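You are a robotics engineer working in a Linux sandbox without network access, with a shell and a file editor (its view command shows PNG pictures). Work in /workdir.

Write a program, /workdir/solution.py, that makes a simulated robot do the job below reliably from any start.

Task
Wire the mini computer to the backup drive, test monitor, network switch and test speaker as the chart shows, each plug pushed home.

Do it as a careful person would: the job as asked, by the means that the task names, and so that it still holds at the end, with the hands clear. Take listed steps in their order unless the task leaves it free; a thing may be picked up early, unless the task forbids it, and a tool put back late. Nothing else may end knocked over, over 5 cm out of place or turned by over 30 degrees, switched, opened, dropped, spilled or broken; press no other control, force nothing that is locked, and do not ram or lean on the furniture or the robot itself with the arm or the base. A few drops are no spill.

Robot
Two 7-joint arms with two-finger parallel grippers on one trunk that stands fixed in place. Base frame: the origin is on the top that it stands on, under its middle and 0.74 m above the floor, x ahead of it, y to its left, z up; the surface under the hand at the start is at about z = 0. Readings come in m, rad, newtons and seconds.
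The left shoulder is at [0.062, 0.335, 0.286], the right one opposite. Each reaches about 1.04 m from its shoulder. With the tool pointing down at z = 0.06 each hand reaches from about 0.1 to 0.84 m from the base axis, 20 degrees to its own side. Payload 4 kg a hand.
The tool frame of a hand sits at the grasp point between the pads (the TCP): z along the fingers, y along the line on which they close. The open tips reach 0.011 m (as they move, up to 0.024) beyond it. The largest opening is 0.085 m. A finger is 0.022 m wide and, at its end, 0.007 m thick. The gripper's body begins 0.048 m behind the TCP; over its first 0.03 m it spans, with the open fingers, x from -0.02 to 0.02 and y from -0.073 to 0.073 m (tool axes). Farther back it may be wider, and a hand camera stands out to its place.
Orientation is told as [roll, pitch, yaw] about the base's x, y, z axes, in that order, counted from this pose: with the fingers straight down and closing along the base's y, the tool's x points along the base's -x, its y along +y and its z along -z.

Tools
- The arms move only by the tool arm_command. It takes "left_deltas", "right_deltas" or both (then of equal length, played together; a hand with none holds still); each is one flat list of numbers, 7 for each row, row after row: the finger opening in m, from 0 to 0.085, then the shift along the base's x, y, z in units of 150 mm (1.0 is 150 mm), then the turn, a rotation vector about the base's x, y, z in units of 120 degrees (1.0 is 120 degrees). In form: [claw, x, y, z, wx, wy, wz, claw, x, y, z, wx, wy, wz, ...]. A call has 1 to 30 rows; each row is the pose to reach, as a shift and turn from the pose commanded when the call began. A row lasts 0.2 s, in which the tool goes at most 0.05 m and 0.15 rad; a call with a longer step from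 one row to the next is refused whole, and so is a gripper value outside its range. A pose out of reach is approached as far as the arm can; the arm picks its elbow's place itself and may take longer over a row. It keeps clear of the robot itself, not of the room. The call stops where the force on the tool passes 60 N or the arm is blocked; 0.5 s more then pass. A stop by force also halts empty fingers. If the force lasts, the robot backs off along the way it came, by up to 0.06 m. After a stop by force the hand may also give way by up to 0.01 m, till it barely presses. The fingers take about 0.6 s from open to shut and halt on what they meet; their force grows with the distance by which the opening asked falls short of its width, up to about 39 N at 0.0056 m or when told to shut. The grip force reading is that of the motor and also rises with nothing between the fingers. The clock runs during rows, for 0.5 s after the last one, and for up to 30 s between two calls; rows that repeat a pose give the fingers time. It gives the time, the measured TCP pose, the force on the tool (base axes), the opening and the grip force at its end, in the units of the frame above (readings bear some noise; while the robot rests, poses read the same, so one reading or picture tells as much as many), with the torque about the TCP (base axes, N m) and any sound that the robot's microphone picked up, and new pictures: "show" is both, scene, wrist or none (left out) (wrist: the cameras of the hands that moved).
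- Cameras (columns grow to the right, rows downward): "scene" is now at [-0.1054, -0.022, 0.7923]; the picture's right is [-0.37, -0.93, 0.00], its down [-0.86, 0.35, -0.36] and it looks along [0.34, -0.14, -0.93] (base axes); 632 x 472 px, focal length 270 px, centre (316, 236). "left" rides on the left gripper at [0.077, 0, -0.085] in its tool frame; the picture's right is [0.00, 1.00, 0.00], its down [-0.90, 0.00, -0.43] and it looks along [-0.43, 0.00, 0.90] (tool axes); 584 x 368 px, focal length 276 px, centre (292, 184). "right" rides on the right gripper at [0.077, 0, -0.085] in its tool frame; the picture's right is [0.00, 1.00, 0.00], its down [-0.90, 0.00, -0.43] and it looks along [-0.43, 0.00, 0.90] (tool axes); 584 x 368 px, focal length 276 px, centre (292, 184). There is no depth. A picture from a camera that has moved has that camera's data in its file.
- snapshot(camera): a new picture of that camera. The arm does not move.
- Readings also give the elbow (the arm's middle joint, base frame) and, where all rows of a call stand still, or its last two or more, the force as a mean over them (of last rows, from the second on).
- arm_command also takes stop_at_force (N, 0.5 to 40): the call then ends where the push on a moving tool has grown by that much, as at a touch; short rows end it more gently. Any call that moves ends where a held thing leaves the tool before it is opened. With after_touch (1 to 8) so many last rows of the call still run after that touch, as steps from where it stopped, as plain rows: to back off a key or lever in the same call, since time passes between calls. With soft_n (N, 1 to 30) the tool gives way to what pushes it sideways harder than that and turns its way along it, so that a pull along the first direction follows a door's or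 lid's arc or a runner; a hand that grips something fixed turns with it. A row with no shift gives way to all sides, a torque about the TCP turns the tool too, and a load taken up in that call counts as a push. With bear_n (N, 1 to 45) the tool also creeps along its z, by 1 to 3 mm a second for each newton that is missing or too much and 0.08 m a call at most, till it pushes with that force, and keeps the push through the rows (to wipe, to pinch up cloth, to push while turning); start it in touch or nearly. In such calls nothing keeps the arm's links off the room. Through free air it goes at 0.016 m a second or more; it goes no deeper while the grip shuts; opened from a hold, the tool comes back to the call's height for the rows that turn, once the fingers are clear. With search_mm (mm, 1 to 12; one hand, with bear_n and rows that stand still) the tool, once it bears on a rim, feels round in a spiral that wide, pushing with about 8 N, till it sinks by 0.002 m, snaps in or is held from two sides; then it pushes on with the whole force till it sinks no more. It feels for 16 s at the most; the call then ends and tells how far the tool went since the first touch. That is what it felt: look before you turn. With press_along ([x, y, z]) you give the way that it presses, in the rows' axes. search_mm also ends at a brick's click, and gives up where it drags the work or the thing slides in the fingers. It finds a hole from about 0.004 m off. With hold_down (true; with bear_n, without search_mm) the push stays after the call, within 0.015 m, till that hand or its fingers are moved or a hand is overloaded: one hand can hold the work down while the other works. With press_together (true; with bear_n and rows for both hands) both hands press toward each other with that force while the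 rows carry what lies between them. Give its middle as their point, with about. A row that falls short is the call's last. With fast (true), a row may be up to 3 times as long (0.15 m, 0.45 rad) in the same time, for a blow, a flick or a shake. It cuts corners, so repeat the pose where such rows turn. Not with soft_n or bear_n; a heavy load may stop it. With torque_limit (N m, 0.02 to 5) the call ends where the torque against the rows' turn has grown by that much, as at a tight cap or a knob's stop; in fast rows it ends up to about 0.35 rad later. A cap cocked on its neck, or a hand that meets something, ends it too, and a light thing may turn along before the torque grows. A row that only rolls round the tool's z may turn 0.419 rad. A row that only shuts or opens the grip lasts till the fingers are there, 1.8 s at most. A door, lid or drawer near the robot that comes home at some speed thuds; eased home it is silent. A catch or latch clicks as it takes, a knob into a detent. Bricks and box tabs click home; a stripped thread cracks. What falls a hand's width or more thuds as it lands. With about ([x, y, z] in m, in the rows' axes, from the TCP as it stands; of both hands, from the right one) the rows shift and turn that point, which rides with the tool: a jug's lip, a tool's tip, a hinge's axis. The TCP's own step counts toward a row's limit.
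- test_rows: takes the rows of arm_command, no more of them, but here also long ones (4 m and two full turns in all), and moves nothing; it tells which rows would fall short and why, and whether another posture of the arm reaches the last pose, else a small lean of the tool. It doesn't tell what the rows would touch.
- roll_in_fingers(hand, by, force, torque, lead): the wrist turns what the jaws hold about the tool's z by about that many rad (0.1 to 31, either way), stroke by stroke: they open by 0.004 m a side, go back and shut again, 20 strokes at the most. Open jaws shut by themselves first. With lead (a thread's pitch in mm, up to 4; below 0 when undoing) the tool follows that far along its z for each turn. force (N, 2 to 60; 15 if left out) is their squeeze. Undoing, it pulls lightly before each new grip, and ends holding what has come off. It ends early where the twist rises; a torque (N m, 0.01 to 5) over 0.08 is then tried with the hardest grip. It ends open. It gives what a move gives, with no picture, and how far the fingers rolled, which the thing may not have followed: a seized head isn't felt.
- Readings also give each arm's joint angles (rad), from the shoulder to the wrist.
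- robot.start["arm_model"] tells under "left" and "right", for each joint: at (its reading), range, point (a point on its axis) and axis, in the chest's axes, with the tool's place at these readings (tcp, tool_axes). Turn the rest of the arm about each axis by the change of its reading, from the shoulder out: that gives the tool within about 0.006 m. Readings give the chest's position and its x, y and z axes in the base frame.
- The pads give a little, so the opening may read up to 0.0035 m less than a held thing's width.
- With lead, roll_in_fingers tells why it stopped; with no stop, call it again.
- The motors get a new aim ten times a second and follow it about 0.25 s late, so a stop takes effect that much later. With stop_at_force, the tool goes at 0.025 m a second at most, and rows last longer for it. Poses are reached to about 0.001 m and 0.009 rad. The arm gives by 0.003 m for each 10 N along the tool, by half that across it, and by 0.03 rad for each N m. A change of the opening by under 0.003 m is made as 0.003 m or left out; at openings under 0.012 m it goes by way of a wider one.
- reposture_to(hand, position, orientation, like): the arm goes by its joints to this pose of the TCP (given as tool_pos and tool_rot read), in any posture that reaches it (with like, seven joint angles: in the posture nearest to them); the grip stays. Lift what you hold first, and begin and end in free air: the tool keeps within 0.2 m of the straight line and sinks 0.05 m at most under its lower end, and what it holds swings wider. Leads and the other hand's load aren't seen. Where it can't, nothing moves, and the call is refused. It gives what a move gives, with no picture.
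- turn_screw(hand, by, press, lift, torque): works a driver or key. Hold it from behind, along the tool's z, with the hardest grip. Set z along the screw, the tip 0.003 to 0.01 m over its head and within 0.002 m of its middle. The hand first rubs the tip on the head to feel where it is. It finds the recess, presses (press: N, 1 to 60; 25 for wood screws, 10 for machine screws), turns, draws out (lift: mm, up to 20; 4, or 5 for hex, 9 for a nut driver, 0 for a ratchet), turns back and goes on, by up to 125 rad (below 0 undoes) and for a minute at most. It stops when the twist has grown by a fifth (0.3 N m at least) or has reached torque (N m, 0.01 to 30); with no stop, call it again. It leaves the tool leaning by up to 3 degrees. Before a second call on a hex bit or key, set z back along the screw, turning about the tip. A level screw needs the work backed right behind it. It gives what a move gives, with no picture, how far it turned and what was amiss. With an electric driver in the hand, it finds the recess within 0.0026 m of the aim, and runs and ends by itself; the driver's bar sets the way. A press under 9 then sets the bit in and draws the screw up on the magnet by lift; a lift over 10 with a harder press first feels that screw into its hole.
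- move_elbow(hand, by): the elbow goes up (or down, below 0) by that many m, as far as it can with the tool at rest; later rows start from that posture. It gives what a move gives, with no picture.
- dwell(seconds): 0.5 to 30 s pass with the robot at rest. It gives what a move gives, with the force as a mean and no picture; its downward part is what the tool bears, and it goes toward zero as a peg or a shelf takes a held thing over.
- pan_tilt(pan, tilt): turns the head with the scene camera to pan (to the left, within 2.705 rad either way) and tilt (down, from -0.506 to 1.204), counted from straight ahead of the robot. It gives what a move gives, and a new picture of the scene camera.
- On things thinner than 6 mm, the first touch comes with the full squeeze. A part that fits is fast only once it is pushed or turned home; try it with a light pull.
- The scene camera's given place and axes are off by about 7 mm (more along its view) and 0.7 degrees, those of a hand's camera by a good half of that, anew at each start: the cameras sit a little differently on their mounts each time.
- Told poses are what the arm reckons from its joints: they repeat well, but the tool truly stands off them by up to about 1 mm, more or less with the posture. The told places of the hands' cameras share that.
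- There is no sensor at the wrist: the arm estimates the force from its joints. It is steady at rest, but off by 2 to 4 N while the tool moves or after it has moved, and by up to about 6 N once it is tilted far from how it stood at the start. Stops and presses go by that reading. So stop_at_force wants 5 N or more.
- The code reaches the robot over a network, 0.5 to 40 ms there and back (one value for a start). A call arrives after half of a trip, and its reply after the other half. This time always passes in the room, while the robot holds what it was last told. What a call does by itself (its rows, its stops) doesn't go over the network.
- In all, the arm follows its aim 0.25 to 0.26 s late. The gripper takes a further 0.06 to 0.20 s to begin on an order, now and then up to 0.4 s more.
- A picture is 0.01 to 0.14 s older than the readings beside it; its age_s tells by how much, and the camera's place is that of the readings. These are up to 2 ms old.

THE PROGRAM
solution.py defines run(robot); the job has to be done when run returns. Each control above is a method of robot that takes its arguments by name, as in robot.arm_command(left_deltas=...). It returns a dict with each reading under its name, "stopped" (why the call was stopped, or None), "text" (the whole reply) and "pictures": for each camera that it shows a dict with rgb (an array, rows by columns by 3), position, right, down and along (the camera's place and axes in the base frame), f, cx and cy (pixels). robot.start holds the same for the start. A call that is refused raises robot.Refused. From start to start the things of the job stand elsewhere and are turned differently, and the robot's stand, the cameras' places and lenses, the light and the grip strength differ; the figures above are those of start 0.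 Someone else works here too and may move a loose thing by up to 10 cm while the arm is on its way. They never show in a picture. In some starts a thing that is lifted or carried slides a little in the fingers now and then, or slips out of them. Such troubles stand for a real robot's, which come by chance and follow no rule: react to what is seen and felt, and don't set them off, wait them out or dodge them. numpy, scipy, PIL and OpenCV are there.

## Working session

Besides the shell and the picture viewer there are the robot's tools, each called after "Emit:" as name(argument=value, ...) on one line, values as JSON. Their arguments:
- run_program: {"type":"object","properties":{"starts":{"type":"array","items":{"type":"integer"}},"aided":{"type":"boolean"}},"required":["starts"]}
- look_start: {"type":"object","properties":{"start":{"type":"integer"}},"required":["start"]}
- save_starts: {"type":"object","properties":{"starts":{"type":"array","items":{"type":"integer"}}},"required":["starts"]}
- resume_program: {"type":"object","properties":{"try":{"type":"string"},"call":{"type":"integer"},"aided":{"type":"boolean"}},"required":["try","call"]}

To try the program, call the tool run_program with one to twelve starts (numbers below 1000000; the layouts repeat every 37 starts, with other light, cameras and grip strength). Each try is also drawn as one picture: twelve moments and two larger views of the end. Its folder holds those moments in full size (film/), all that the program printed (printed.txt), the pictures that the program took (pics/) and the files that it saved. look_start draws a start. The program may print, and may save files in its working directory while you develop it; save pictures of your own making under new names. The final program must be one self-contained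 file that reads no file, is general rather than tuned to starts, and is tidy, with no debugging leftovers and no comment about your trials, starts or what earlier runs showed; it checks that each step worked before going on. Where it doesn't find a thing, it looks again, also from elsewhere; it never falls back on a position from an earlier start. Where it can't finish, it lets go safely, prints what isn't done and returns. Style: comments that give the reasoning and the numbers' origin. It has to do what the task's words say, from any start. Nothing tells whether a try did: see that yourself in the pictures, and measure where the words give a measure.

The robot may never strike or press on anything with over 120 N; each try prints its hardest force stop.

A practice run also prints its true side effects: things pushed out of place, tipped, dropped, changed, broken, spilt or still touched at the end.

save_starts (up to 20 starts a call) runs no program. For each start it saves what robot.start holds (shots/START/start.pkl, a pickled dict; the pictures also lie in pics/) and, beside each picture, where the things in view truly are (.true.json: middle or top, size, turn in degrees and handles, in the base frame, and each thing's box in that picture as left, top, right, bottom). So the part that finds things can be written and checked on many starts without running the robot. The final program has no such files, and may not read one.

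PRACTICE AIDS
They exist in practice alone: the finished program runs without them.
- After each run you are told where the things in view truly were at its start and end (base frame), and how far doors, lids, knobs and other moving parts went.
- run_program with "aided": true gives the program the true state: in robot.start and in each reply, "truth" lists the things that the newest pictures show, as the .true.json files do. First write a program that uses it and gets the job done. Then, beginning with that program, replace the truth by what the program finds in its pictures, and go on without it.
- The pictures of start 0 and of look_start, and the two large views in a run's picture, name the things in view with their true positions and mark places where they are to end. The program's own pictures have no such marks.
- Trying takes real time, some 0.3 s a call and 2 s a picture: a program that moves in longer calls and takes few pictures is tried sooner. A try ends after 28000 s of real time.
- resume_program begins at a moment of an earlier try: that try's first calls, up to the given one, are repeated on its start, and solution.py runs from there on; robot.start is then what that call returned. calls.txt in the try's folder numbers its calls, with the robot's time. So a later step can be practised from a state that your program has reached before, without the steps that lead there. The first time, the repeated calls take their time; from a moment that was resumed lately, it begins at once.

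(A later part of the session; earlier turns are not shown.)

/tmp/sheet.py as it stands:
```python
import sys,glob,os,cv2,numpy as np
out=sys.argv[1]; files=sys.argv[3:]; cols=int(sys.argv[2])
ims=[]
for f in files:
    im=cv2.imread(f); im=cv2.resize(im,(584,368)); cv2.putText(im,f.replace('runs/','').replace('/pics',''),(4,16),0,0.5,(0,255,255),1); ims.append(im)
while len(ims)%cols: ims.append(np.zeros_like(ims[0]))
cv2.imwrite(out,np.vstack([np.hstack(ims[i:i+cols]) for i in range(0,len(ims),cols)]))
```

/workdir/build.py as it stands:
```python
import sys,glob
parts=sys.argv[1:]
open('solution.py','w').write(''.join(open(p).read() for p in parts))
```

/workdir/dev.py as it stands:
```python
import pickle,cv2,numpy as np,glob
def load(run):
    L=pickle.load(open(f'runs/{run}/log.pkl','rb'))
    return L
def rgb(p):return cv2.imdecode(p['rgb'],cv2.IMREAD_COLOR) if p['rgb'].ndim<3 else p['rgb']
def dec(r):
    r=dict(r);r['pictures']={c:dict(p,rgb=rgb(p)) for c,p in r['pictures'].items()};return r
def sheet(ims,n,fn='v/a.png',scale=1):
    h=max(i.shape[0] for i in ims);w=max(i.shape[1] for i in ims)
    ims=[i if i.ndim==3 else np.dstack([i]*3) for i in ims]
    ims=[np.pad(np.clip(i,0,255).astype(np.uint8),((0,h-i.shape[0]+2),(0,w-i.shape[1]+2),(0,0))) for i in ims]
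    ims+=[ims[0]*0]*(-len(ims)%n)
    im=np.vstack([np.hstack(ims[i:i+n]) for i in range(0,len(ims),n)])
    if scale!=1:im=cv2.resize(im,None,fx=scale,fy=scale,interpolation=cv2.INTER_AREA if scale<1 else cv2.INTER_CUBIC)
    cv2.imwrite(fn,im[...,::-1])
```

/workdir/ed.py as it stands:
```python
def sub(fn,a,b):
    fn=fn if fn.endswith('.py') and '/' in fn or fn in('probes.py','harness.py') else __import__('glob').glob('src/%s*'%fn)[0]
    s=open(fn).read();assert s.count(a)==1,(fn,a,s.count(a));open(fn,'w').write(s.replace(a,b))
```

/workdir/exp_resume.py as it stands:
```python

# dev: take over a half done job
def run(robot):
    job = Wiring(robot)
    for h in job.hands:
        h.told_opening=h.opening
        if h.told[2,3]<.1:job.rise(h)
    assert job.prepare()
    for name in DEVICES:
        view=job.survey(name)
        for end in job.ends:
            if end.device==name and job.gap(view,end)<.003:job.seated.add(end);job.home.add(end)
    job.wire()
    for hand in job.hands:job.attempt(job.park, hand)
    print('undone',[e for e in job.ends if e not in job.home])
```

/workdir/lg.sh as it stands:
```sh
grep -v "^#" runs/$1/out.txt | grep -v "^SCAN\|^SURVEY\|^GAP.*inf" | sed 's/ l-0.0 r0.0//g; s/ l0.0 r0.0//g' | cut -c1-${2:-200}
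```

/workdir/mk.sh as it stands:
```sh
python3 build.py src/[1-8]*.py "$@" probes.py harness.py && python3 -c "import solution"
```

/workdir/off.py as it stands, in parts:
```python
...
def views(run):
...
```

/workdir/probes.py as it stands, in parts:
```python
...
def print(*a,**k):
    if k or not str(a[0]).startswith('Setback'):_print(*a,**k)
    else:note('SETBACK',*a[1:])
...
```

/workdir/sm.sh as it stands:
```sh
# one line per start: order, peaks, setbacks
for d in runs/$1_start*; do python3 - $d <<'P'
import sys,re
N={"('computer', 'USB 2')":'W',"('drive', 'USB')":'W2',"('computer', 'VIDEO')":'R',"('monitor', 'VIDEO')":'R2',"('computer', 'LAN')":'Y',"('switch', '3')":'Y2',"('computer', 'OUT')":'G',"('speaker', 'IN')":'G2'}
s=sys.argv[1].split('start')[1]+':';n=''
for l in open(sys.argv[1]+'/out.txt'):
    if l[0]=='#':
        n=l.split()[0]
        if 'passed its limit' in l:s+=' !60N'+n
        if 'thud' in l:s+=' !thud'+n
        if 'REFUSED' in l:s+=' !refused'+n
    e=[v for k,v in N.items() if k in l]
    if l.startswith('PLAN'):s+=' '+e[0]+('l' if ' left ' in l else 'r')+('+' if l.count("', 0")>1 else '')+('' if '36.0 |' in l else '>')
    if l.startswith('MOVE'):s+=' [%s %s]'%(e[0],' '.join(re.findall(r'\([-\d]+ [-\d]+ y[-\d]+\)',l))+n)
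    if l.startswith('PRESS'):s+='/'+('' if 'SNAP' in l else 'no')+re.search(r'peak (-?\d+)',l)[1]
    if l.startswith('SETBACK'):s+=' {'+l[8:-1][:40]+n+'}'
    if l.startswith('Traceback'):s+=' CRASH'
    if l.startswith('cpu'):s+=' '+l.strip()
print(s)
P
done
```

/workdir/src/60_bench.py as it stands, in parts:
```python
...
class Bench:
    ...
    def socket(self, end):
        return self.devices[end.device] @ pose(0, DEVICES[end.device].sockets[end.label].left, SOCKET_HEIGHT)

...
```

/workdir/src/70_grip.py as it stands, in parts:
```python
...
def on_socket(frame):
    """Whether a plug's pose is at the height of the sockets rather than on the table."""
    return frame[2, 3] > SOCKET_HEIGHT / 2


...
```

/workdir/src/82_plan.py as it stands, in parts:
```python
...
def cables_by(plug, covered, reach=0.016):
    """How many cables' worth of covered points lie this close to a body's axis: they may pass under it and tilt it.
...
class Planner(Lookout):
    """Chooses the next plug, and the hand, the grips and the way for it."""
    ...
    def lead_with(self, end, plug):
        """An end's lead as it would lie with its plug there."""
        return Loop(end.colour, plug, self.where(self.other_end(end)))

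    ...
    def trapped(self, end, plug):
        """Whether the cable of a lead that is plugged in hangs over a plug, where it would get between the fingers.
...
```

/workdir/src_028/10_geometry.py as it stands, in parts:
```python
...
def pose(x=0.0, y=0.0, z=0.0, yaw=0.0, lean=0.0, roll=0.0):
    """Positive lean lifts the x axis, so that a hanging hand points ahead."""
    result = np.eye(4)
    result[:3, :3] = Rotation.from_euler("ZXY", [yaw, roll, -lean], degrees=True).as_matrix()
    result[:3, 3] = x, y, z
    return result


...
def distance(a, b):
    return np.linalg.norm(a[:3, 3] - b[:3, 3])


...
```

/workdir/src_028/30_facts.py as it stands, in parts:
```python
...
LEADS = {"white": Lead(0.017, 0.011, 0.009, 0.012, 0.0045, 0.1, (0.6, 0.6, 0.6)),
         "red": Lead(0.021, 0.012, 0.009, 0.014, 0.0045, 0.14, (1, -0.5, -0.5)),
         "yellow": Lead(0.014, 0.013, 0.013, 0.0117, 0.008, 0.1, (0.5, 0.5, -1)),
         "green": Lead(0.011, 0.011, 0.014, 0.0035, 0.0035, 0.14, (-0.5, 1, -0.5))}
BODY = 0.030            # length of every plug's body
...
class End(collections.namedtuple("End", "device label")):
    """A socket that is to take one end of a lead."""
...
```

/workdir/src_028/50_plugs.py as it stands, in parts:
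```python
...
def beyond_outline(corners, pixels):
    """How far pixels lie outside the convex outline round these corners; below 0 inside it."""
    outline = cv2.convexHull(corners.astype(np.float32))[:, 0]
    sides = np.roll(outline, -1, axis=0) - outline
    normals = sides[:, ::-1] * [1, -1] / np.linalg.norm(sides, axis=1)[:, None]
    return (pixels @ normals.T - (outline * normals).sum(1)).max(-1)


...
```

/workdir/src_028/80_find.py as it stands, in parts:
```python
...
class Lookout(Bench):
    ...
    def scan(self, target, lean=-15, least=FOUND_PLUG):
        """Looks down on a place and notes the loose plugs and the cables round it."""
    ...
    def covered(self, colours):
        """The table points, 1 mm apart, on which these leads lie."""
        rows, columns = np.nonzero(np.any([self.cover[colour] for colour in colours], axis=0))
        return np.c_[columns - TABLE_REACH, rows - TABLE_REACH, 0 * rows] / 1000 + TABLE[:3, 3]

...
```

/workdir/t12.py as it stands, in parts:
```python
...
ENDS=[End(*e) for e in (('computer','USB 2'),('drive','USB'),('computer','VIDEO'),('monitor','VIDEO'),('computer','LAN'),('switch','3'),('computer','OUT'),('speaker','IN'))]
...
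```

View /tmp/a.png

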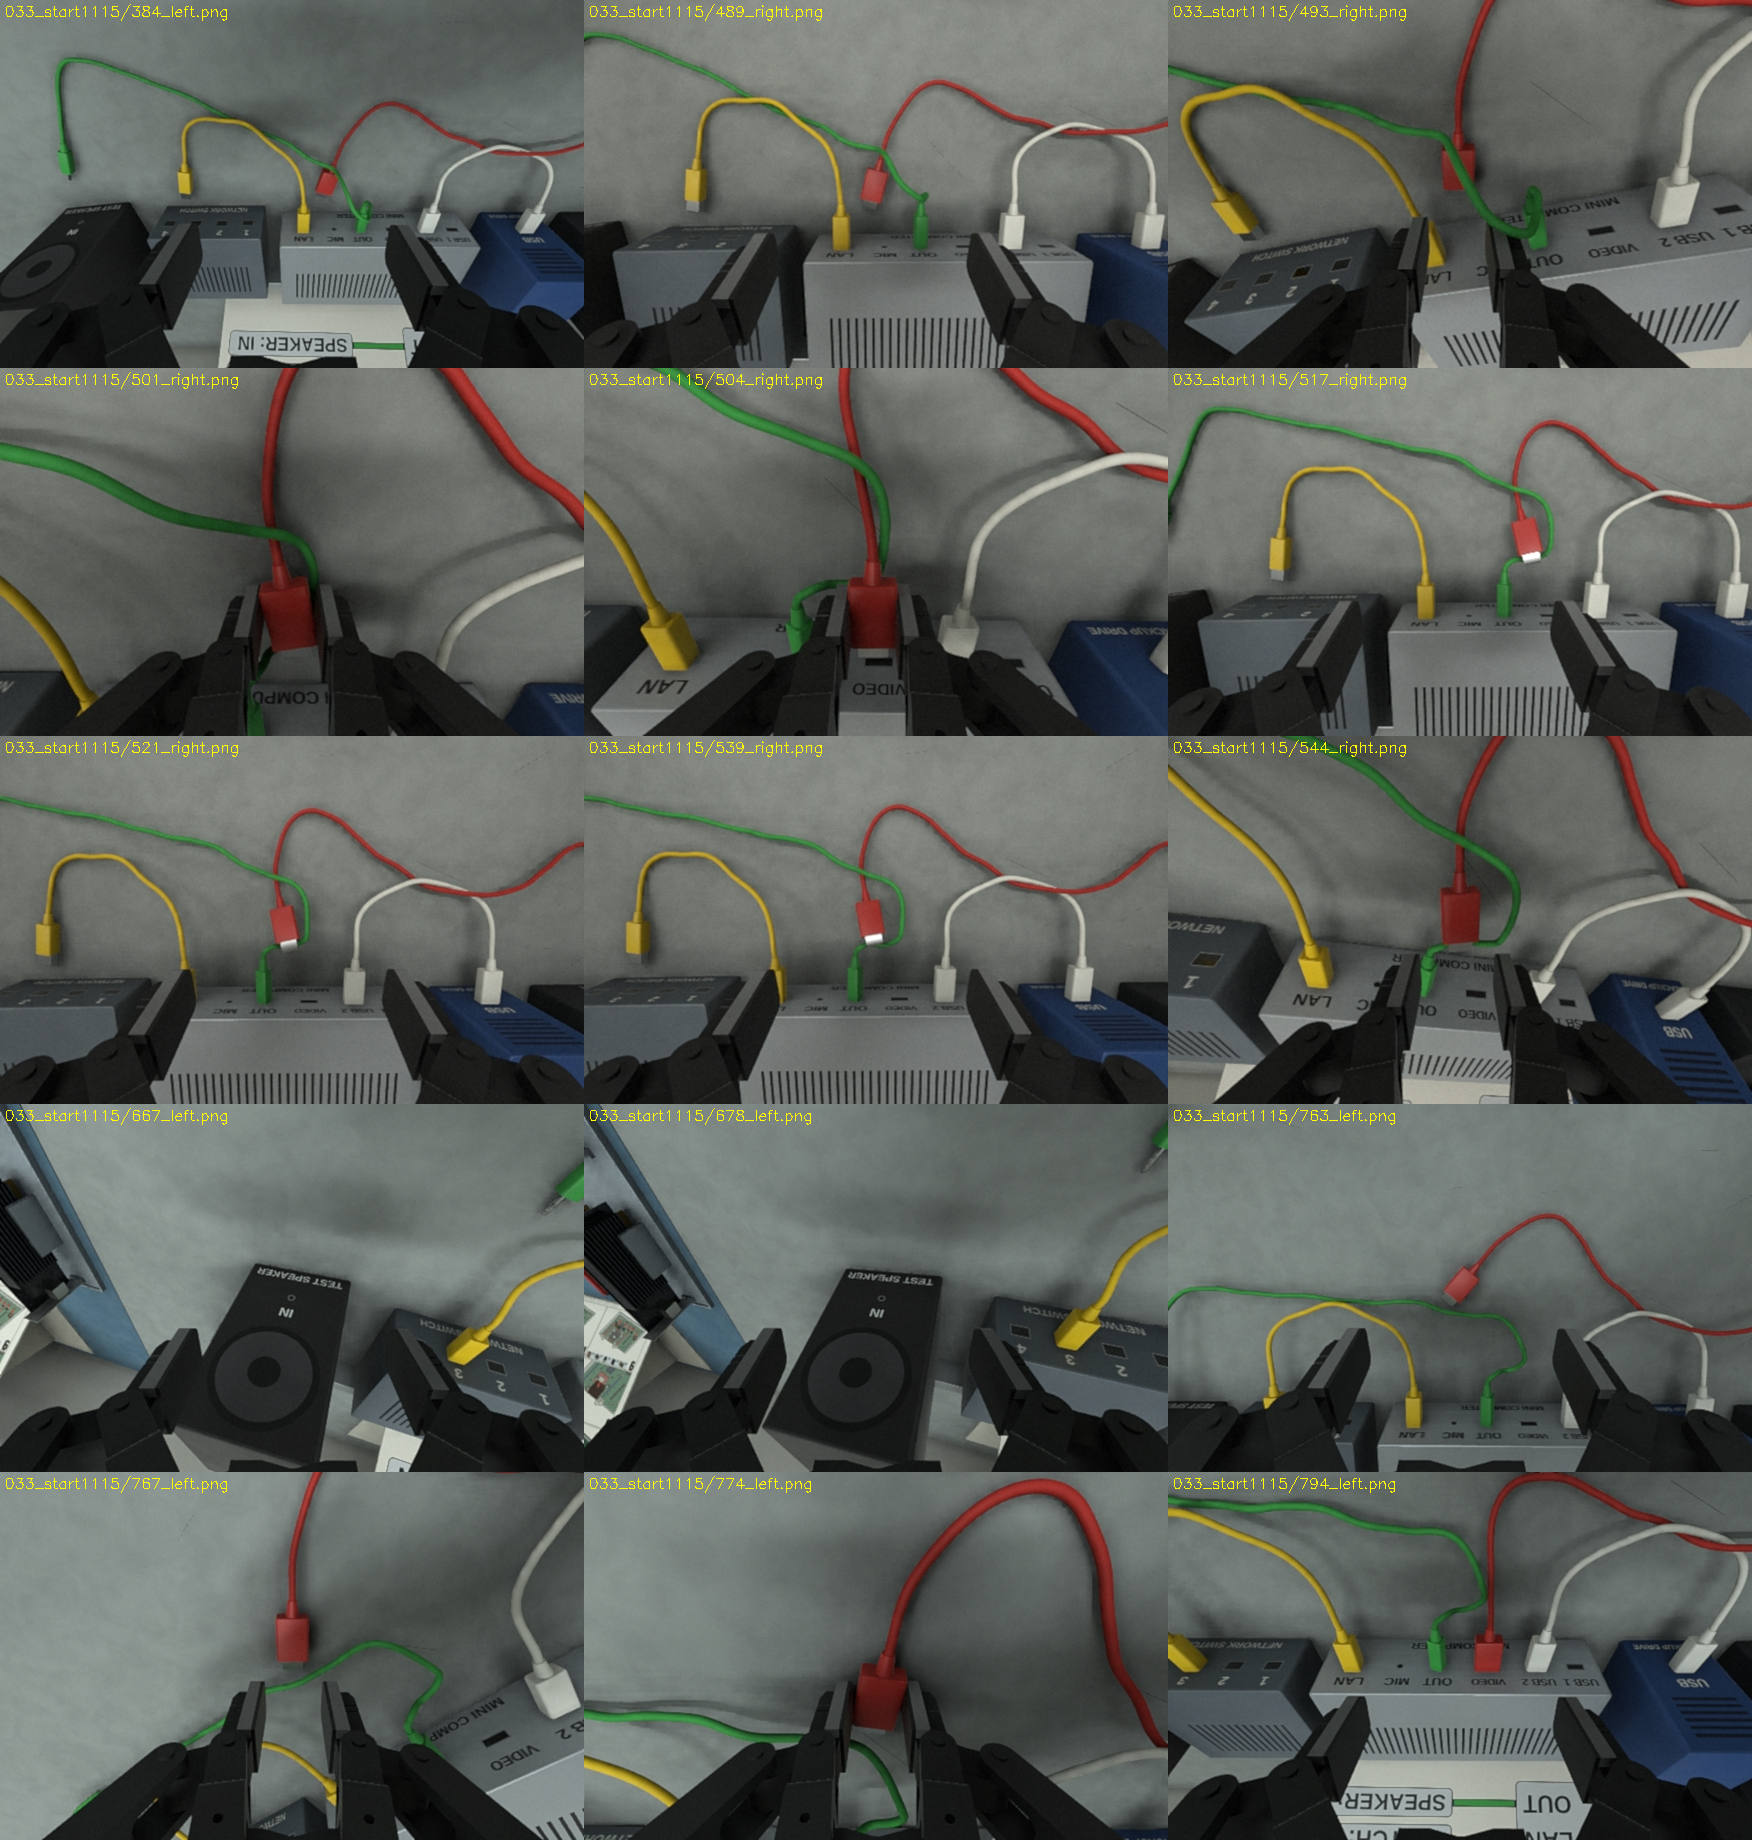

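```bash
cd /workdir && cat > t31.py <<'E'
# false positives of trapped() on logged scans
from off import *
from t12 import ENDS
import sys
def one(run):
    class R:start=pickle.load(open('shots/0/start.pkl','rb'))
    b=Planner(R);b.ends=ENDS;out=[];cnt=0
    for n,tag,v,r in views(run):
        if tag!='scan':continue
        b.devices=r['devices'];b.seated={End(*e) for e in r['seated']}
        b.look_at=lambda *a:v
        c=v.camera;t=c[:3,3]-c[:3,2]*c[2,3]/c[2,2];tg=pose(*t[:2])
        b.scan(tg)
        for col in LEADS:
            for p in b.loose[col]:
                if distance(p,tg)>.04:continue
                cnt+=1;P={e.colour for e in b.seated}-{col}
                a=[round(float(sum(cables_by(p@pose(-s),b.covered([k]),LEADS[col].width/2) for k in P)),2) for s in (0,.033,.066)]
                ins=[e.colour for e in b.seated if e.device=='computer' and e.colour!=col and beyond_outline(b.lead_with(e,b.socket(e)).corners,(p@pose(-.015))[None,:2,3])[0]<0]
                if sum(a)>.03 or ins:out.append('%d %s (%.0f %.0f) %s %s'%(n,col,*p[:2,3]*1000,a,ins))
    return run,cnt,out
if __name__=='__main__':
    import multiprocessing as mp
    runs=[os.path.basename(d) for k in('020','022','023','024','032','033') for d in sorted(glob.glob('runs/%s_start*'%k))]
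    for s in mp.Pool(4).imap(one,runs):print(*s[:2],*s[2],sep='\n   ' if s[2] else ' ',flush=True)
E
time python3 t31.py
```

```text
020_start10 16
020_start12
   12
   349 yellow (314 -334) [0.0, 0.0, 0.0] ['green']
020_start13 17
020_start14
   29
   263 red (253 -111) [0.0, 0.15, 0.0] []
   271 red (253 -111) [0.0, 0.15, 0.0] []
   307 red (252 -109) [0.0, 0.15, 0.0] []
   335 red (252 -108) [0.0, 0.15, 0.0] []
   497 red (248 -100) [0.0, 0.15, 0.0] []
020_start15
   10
   347 yellow (301 -343) [0.0, 0.0, 0.0] ['green']
020_start16 16
020_start17 9
020_start19
   25
   116 green (260 51) [0.0, 0.22, 0.0] []
   256 red (301 14) [0.0, 0.0, 0.42] []
020_start4
   9
   370 yellow (304 -347) [0.0, 0.0, 0.0] ['green']
020_start9
   15
   376 yellow (329 -418) [0.0, 0.0, 0.0] ['green']
022_start14
   19
   207 green (284 40) [0.02, 0.08, 0.0] []
   288 red (252 -85) [0.0, 0.12, 0.0] []
022_start15
   13
   348 yellow (301 -343) [0.0, 0.0, 0.0] ['green']
022_start19
   19
   116 green (260 51) [0.0, 0.2, 0.0] []
023_start37 0
023_start38
   13
   222 green (250 7) [0.0, 0.17, 0.0] []
023_start40
   10
   363 yellow (328 -234) [0.0, 0.0, 0.0] ['green']
023_start42
   15
   268 red (351 -44) [1.0, 1.93, 0.0] ['green']
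   282 red (351 -44) [0.88, 2.07, 0.0] ['green']
   357 yellow (347 -220) [0.0, 0.0, 0.0] ['green']
   386 red (355 -48) [0.37, 2.62, 0.0] ['green']
   397 red (356 -49) [0.2, 2.75, 0.0] ['green']
   520 red (300 -58) [0.0, 1.2, 0.0] ['green']
023_start44 10
023_start45 14
023_start48 15
023_start55 12
024_start37 11
024_start41
   10
   375 yellow (305 -349) [0.0, 0.0, 0.0] ['green']
024_start42
   16
   268 red (351 -44) [1.08, 1.87, 0.0] ['green']
   282 red (351 -44) [1.08, 1.92, 0.0] ['green']
   354 yellow (347 -221) [0.0, 0.0, 0.0] ['green']
   384 red (356 -48) [0.42, 2.43, 0.0] ['green']
   395 red (356 -49) [0.17, 2.82, 0.0] ['green']
   494 red (279 -28) [0.3, 0.0, 0.0] ['green']
   512 red (292 -59) [1.67, 0.3, 0.0] ['green']
024_start47 16
024_start49
   12
   354 yellow (312 -334) [0.0, 0.0, 0.0] ['green']
024_start51
   16
   190 green (283 45) [0.02, 0.02, 0.0] []
   361 yellow (293 -260) [0.0, 0.0, 0.0] ['green']
024_start53 16
024_start54 9
032_start1140
   4
   84 red (261 -148) [1.5, 0.0, 0.0] ['green']
   207 yellow (325 -343) [0.0, 0.0, 0.0] ['green']
033_start1115
   9
   143 red (363 -64) [0.07, 2.2, 0.0] ['green']
   173 red (348 2) [0.0, 1.98, 0.02] []
   191 red (344 -3) [0.0, 2.0, 0.0] []
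   203 red (344 -2) [0.0, 2.03, 0.0] []
   270 yellow (361 -235) [0.0, 0.0, 0.0] ['green']
   299 red (344 -2) [0.0, 2.02, 0.0] []
   407 red (280 -54) [0.0, 0.0, 0.0] ['green']
real	4m11.787s
user	8m0.842s
sys	0m7.190s
```

```bash
cd /workdir && python3 - <<'E'
from ed import sub
sub('82','''        """Whether the cable of a lead that is plugged in hangs over a plug, where it would get between the fingers.

        After five tries at that plug this no longer counts: a glint on it may pass for a white cable.
        """
        plugged = {other.colour for other in self.seated} - {end.colour}
        above = sum(cables_by(plug, self.covered([colour]), LEADS[end.colour].width / 2) for colour in plugged)
        return above > 0.1 and not on_socket(plug) and len(self.failed[end]) + len(self.left_at[end]) < 5
''','''        """Whether a lead that is plugged in hangs over a plug, or over its cable a body's length behind it.

        Lifted from there, the plug would wind that cable round itself or a finger. A crossing
        counts 0.5 or more and a glint half of that; in case of a mistake, this is heeded for five tries only.
        """
        plugged = {other.colour for other in self.seated} - {end.colour}
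        above = sum(cables_by(part, self.covered([colour]), LEADS[end.colour].width / 2)
                    for colour in plugged for part in (plug, plug @ pose(-BODY)))
        return above > 0.4 and not on_socket(plug) and len(self.failed[end]) + len(self.left_at[end]) < 5
''')
E
sh mk.sh exp_resume.py
```

```text
(no output)
```

Emit:
resume_program(try="028_start1115", call=294)

```text
start 1115: the program ran to its end; ended at 1628 s after 397 calls; force stops 0; side effects: none; picture: runs/034_start1115/film.png
truly, at the start (base frame, m): white usb lead middle [0.235, 0.15, 0.004]; white plug middle [0.272, 0.066, 0.006], turned -116.0 degrees; white plug middle [0.327, 0.175, 0.006], turned -114.0 degrees; red video lead middle [0.238, 0.198, 0.004]; red plug middle [0.354, 0.048, 0.006], turned -87.0 degrees; red plug middle [0.336, 0.36, 0.006], turned -86.0 degrees; yellow network lead middle [0.249, -0.121, 0.004]; yellow plug middle [0.331, -0.054, 0.007], turned -95.0 degrees; yellow plug middle [0.319, -0.193, 0.007], turned -95.0 degrees; green audio lead middle [0.182, -0.234, 0.003]; green plug middle [0.26, -0.048, 0.006], turned -79.0 degrees; green plug middle [0.324, -0.378, 0.006], turned -79.0 degrees; backup drive middle [0.458, 0.181, 0.055], turned -90.0 degrees; test speaker middle [0.449, -0.354, 0.075], turned -83.0 degrees; network switch middle [0.45, -0.204, 0.031], turned -89.0 degrees; mini computer middle [0.458, -0.001, 0.032], turned -90.0 degrees
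truly, at the end (base frame, m): white usb lead middle [0.317, 0.123, 0.028]; white plug middle [0.388, 0.061, 0.036], turned -91.0 degrees; white plug middle [0.388, 0.182, 0.036], turned -90.0 degrees; red video lead middle [0.298, 0.175, 0.024]; red plug middle [0.388, 0.021, 0.036], turned -89.0 degrees; red plug middle [0.388, 0.335, 0.036], turned -90.0 degrees; yellow network lead middle [0.313, -0.159, 0.03]; yellow plug middle [0.39, -0.089, 0.036], turned -91.0 degrees; yellow plug middle [0.391, -0.221, 0.036], turned -90.0 degrees; green audio lead middle [0.301, -0.183, 0.025]; green plug middle [0.391, -0.019, 0.036], turned -90.0 degrees; green plug middle [0.391, -0.345, 0.036], turned -90.0 degrees; security module middle [0.232, -0.709, 0.019], turned -90.0 degrees; coin cell middle [0.28, -0.759, 0.014], turned -90.0 degrees; flash module middle [0.28, -0.709, 0.024], turned -90.0 degrees
undone []
```

```bash
cd /workdir && sh sm.sh 034; sh lg.sh 034_start1115 | grep -v "^GAP\|^CARRIED" | cut -c1-170| head -60; grep "stopped in row" runs/034_start1115/out.txt | cut -c1-100; ls runs/034_start1115/pics/*.png | sed 's/.*\///' | tr '\n' ' '
```

```text
1115: [R (363 -64 y-15) (312 23 y-17)#121] Rr> Rr/16 R2r/24 Y2l/15 G2l/24 Gl/no51 cpu 71
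DEV {'monitor': '(398 335 y0)', 'computer': '(399 -1 y0)', 'switch': '(391 -204 y1)', 'speaker': '(390 -362 y8)', 'drive': '(400 182 y0)'}
CHART ['USB 2', 'USB', 'VIDEO', 'VIDEO', 'LAN', '3', 'OUT', 'IN']
MOVE ('computer', 'VIDEO') 1.2 right (10, 0.055, 0.001, 0.007) (363 -64 y-15) (312 23 y-17)
PLAN ('computer', 'VIDEO') right ((10, 0.055, 0.001, 0.007), '(351 -62 y-17)', '(312.3 23.0 6.0 | y-17.3)', 0) cpu 54
HELD (-0.0 0.0 0.2 | y-0.0 l0.1 r0.0) 
PLAN ('computer', 'VIDEO') right ((5, 0.02, 0.001, 0.007), '(318 3 y-6)', '(398.9 21.2 36.0 | y0.2)', 0) cpu 56
HELD (-0.6 0.0 -0.4 | y-0.0) 
SHIFT 0.3 PITCH -1.0
PRESS [0.  0.7] SNAP peak 16 [ 1.   0.2 -0.2] [-16.   0.  -0.] -8.4:-1 -7.3:4 -5.9:4 -5.4:6 -4.6:9 -3.7:13 -3.3:15 -2.8:16 1.0:12 1.0:16
PLAN ('monitor', 'VIDEO') right ((30, 0.025, 0.001, 0.007), '(375 392 y40)', '(399.0 335.4 36.0 | y-0.1)', 0) cpu 59
HELD (-0.1 0.0 -0.9 | y-0.0 l0.2 r0.0) 
SHIFT 1.0 PITCH 2.5
PRESS [0.  0.7] SNAP peak 24 [ 0.5 -0.4  0.5] [-23.  -3.   2.] -8.7:2 -8.2:3 -7.5:5 -7.4:6 -6.8:9 -6.4:11 -6.4:13 -5.9:13 -6.0:15 -4.6:16 -3.9:18 -3.9:20 -3.6:21 -3.5:24 
PLAN ('switch', '3') left ((5, 0.02, 0.001, 0.007), '(361 -235 y-10)', '(399.4 -220.8 36.0 | y0.1)', 0) cpu 62
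HELD (0.3 0.0 -0.1 | y-0.0) 
SHIFT -0.5 PITCH -0.5
PRESS [0.  0.7] SNAP peak 15 [ 0.3 -0.1 -0. ] [-15.   2.   0.] -12.8:1 -10.9:1 -10.5:3 -9.4:5 -8.0:4 -7.0:6 -6.0:8 -5.6:12 -5.5:13 -4.2:14 -2.2:13 -0.6:12 0.3:15
PLAN ('speaker', 'IN') left ((20, 0.02, 0.001, 0.007), '(335 -372 y-18)', '(399.2 -344.0 36.0 | y-0.2)', 0) cpu 64
HELD (-0.4 0.0 -0.6 | y-0.0) 
SHIFT 0.0 PITCH 2.0
PRESS [0.  0.7] SNAP peak 24 [ 0.7 -0.7  0. ] [-24.   2.   2.] -13.8:0 -12.2:0 -11.6:2 -10.4:5 -10.0:7 -9.5:8 -6.5:6 -6.1:9 -5.9:10 -5.4:12 -5.3:14 -4.9:16 -4.6:17 -4.1:2
PLAN ('computer', 'OUT') left ((5, 0.02, -0.003, 0.007), '(397 -19 y0)', '(399.2 -18.7 36.0 | y0.2)', 0) cpu 68
HELD (-0.3 0.0 -0.4 | y-0.0) 
PRESS [0 0] NO stuck peak 51 [ 7.8 -0.5 -0.2] [-51.  -0.   0.] -2.1:3 -2.3:5 -2.4:8 -2.3:11 -1.9:15 -1.7:16 -1.7:19 -1.6:23 -1.6:26 -1.7:29 -1.6:32 -1.7:34 -1.7:37 -1.6:4
cpu 71
#171 arm r t1082 (381.1 337.6 38.2 | y-0.0 l18.4 r-0.7) F [ 0.  -2.9  1.2] o0.0 q [ 1.2  1.3 -0.   0
#218 arm l t1200 (383.3 -206.9 39.6 | y-0.8 l12.3 r0.8) F [-0.4  0.4 -1.1] o0.0 q [ 1.1  1.  -0.1  1
#261 arm l t1295 (373.6 -362.7 36.4 | y-0.4 l26.7 r-14.8) F [ 2.   1.8 -0.1] o0.0 q [ 1.3  1.1 -0.  
#272 arm l t1334 (379.7 -342.5 40.2 | y-1.9 l21.9 r-15.4) F [ 0.1  0.  -0.6] o0.0 q [ 1.2  1.1 -0.  
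341_right.png 342_right.png 348_left.png 349_left.png 355_right.png 359_right.png 365_left.png 369_left.png 375_right.png 380_left.png 384_left.png 389_left.png 394_right.png 398_right.png 402_right.png 406_right.png 410_right.png 416_left.png 420_left.png 424_left.png 428_left.png 432_left.png 436_left.png 441_left.png 446_right.png 450_right.png 454_right.png 459_right.png 463_right.png 467_right.png 471_right.png 483_right.png 487_right.png 491_right.png 495_right.png 513_right.png 517_right.png 524_right.png 528_right.png 533_right.png 537_right.png 562_left.png 566_left.png 573_left.png 577_left.png 581_left.png 586_left.png 606_left.png 610_left.png 618_left.png 622_left.png 629_left.png 633_left.png 637_left.png 641_left.png 667_left.png 671_left.png 676_right.png 682_left.png 686_left.png 690_left.png 694_left.png 728_left.png 732_left.png 736_left.png 741_right.png 746_left.png 751_left.png 
```

```bash
cd /workdir && grep -n "^GAP" runs/034_start1115/out.txt | tail -22; grep "^PRESS" runs/034_start1115/out.txt | tail -1; P=runs/034_start1115/pics; python3 /tmp/sheet.py /tmp/a.png 3 $P/467_right.png $P/471_right.png $P/483_right.png $P/487_right.png $P/667_left.png $P/690_left.png $P/728_left.png $P/732_left.png $P/751_left.png
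```

```text
168:GAP ('computer', 'VIDEO') inf 
205:GAP ('monitor', 'VIDEO') inf 
261:GAP ('switch', '3') inf 
313:GAP ('speaker', 'IN') inf 
382:GAP ('computer', 'OUT') 1.25 
383:GAP ('computer', 'USB 2') 0.50 
384:GAP ('computer', 'VIDEO') -0.50 
385:GAP ('computer', 'LAN') -0.50 
391:GAP ('drive', 'USB') 0.00 
398:GAP ('monitor', 'VIDEO') 0.05 
405:GAP ('switch', '3') -0.20 
411:GAP ('speaker', 'IN') -0.70 
417:GAP ('computer', 'OUT') 2.00 
459:GAP ('computer', 'OUT') 0.75 
465:GAP ('computer', 'OUT') 0.75 
466:GAP ('computer', 'USB 2') 0.00 
467:GAP ('computer', 'VIDEO') -1.00 
468:GAP ('computer', 'LAN') -0.50 
474:GAP ('drive', 'USB') 0.25 
481:GAP ('monitor', 'VIDEO') -0.20 
488:GAP ('switch', '3') 0.05 
494:GAP ('speaker', 'IN') -0.45 
PRESS [0 0] NO stuck peak 51 [ 7.8 -0.5 -0.2] [-51.  -0.   0.] -2.1:3 -2.3:5 -2.4:8 -2.3:11 -1.9:15 -1.7:16 -1.7:19 -1.6:23 -1.6:26 -1.7:29 -1.6:32 -1.7:34 -1.7:37 -1.6:40 -1.6:43 -1.6:45 -0.5:47 2.1:45 2.8:46 4.8:47 7.1:47 7.8:49 7.8:51
```

View /tmp/a.png

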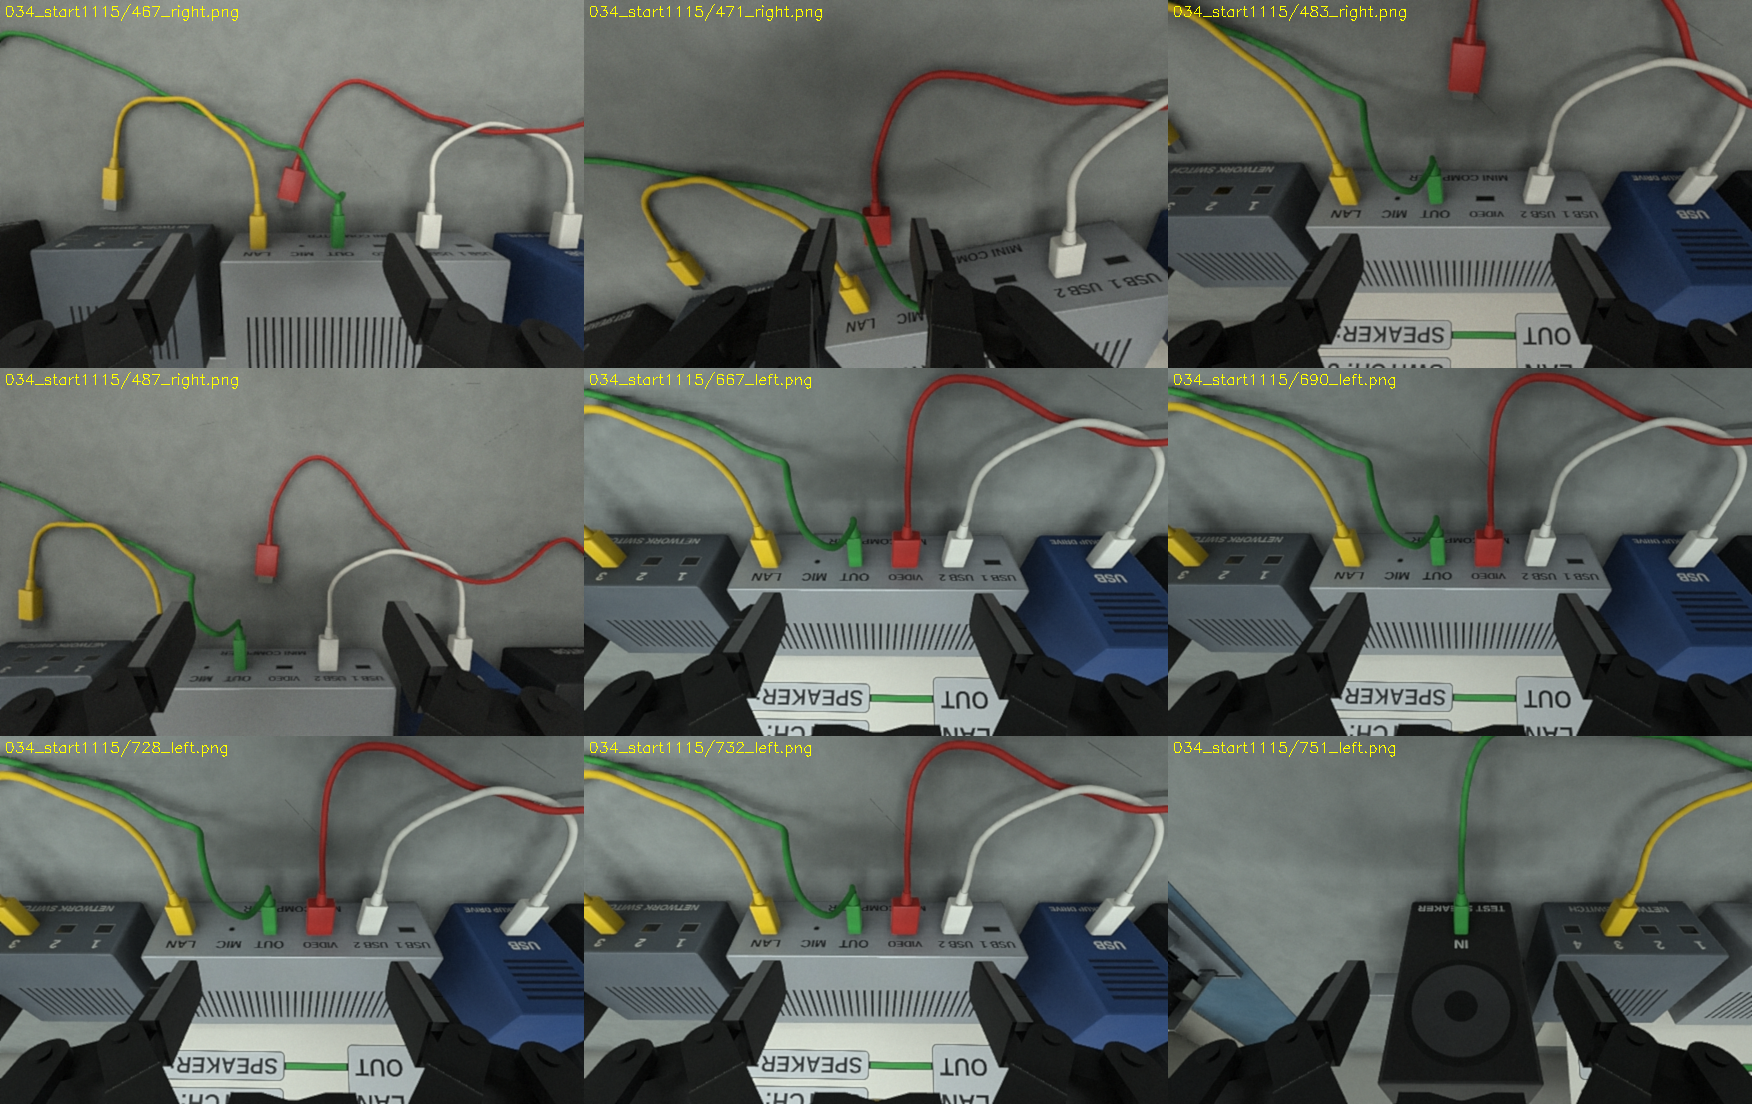

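```bash
cd /workdir && sh mk.sh && cp -r src src_035 && awk 'length>120' src/*.py; tail -5 solution.py
```

```text
    except Exception:
        note(_tb.format_exc());print(_tb.format_exc()[-400:])
    finally:
        note('cpu %.0f'%(_time.process_time()-t))
        _pickle.dump(_LOG,open('log.pkl','wb'))
```

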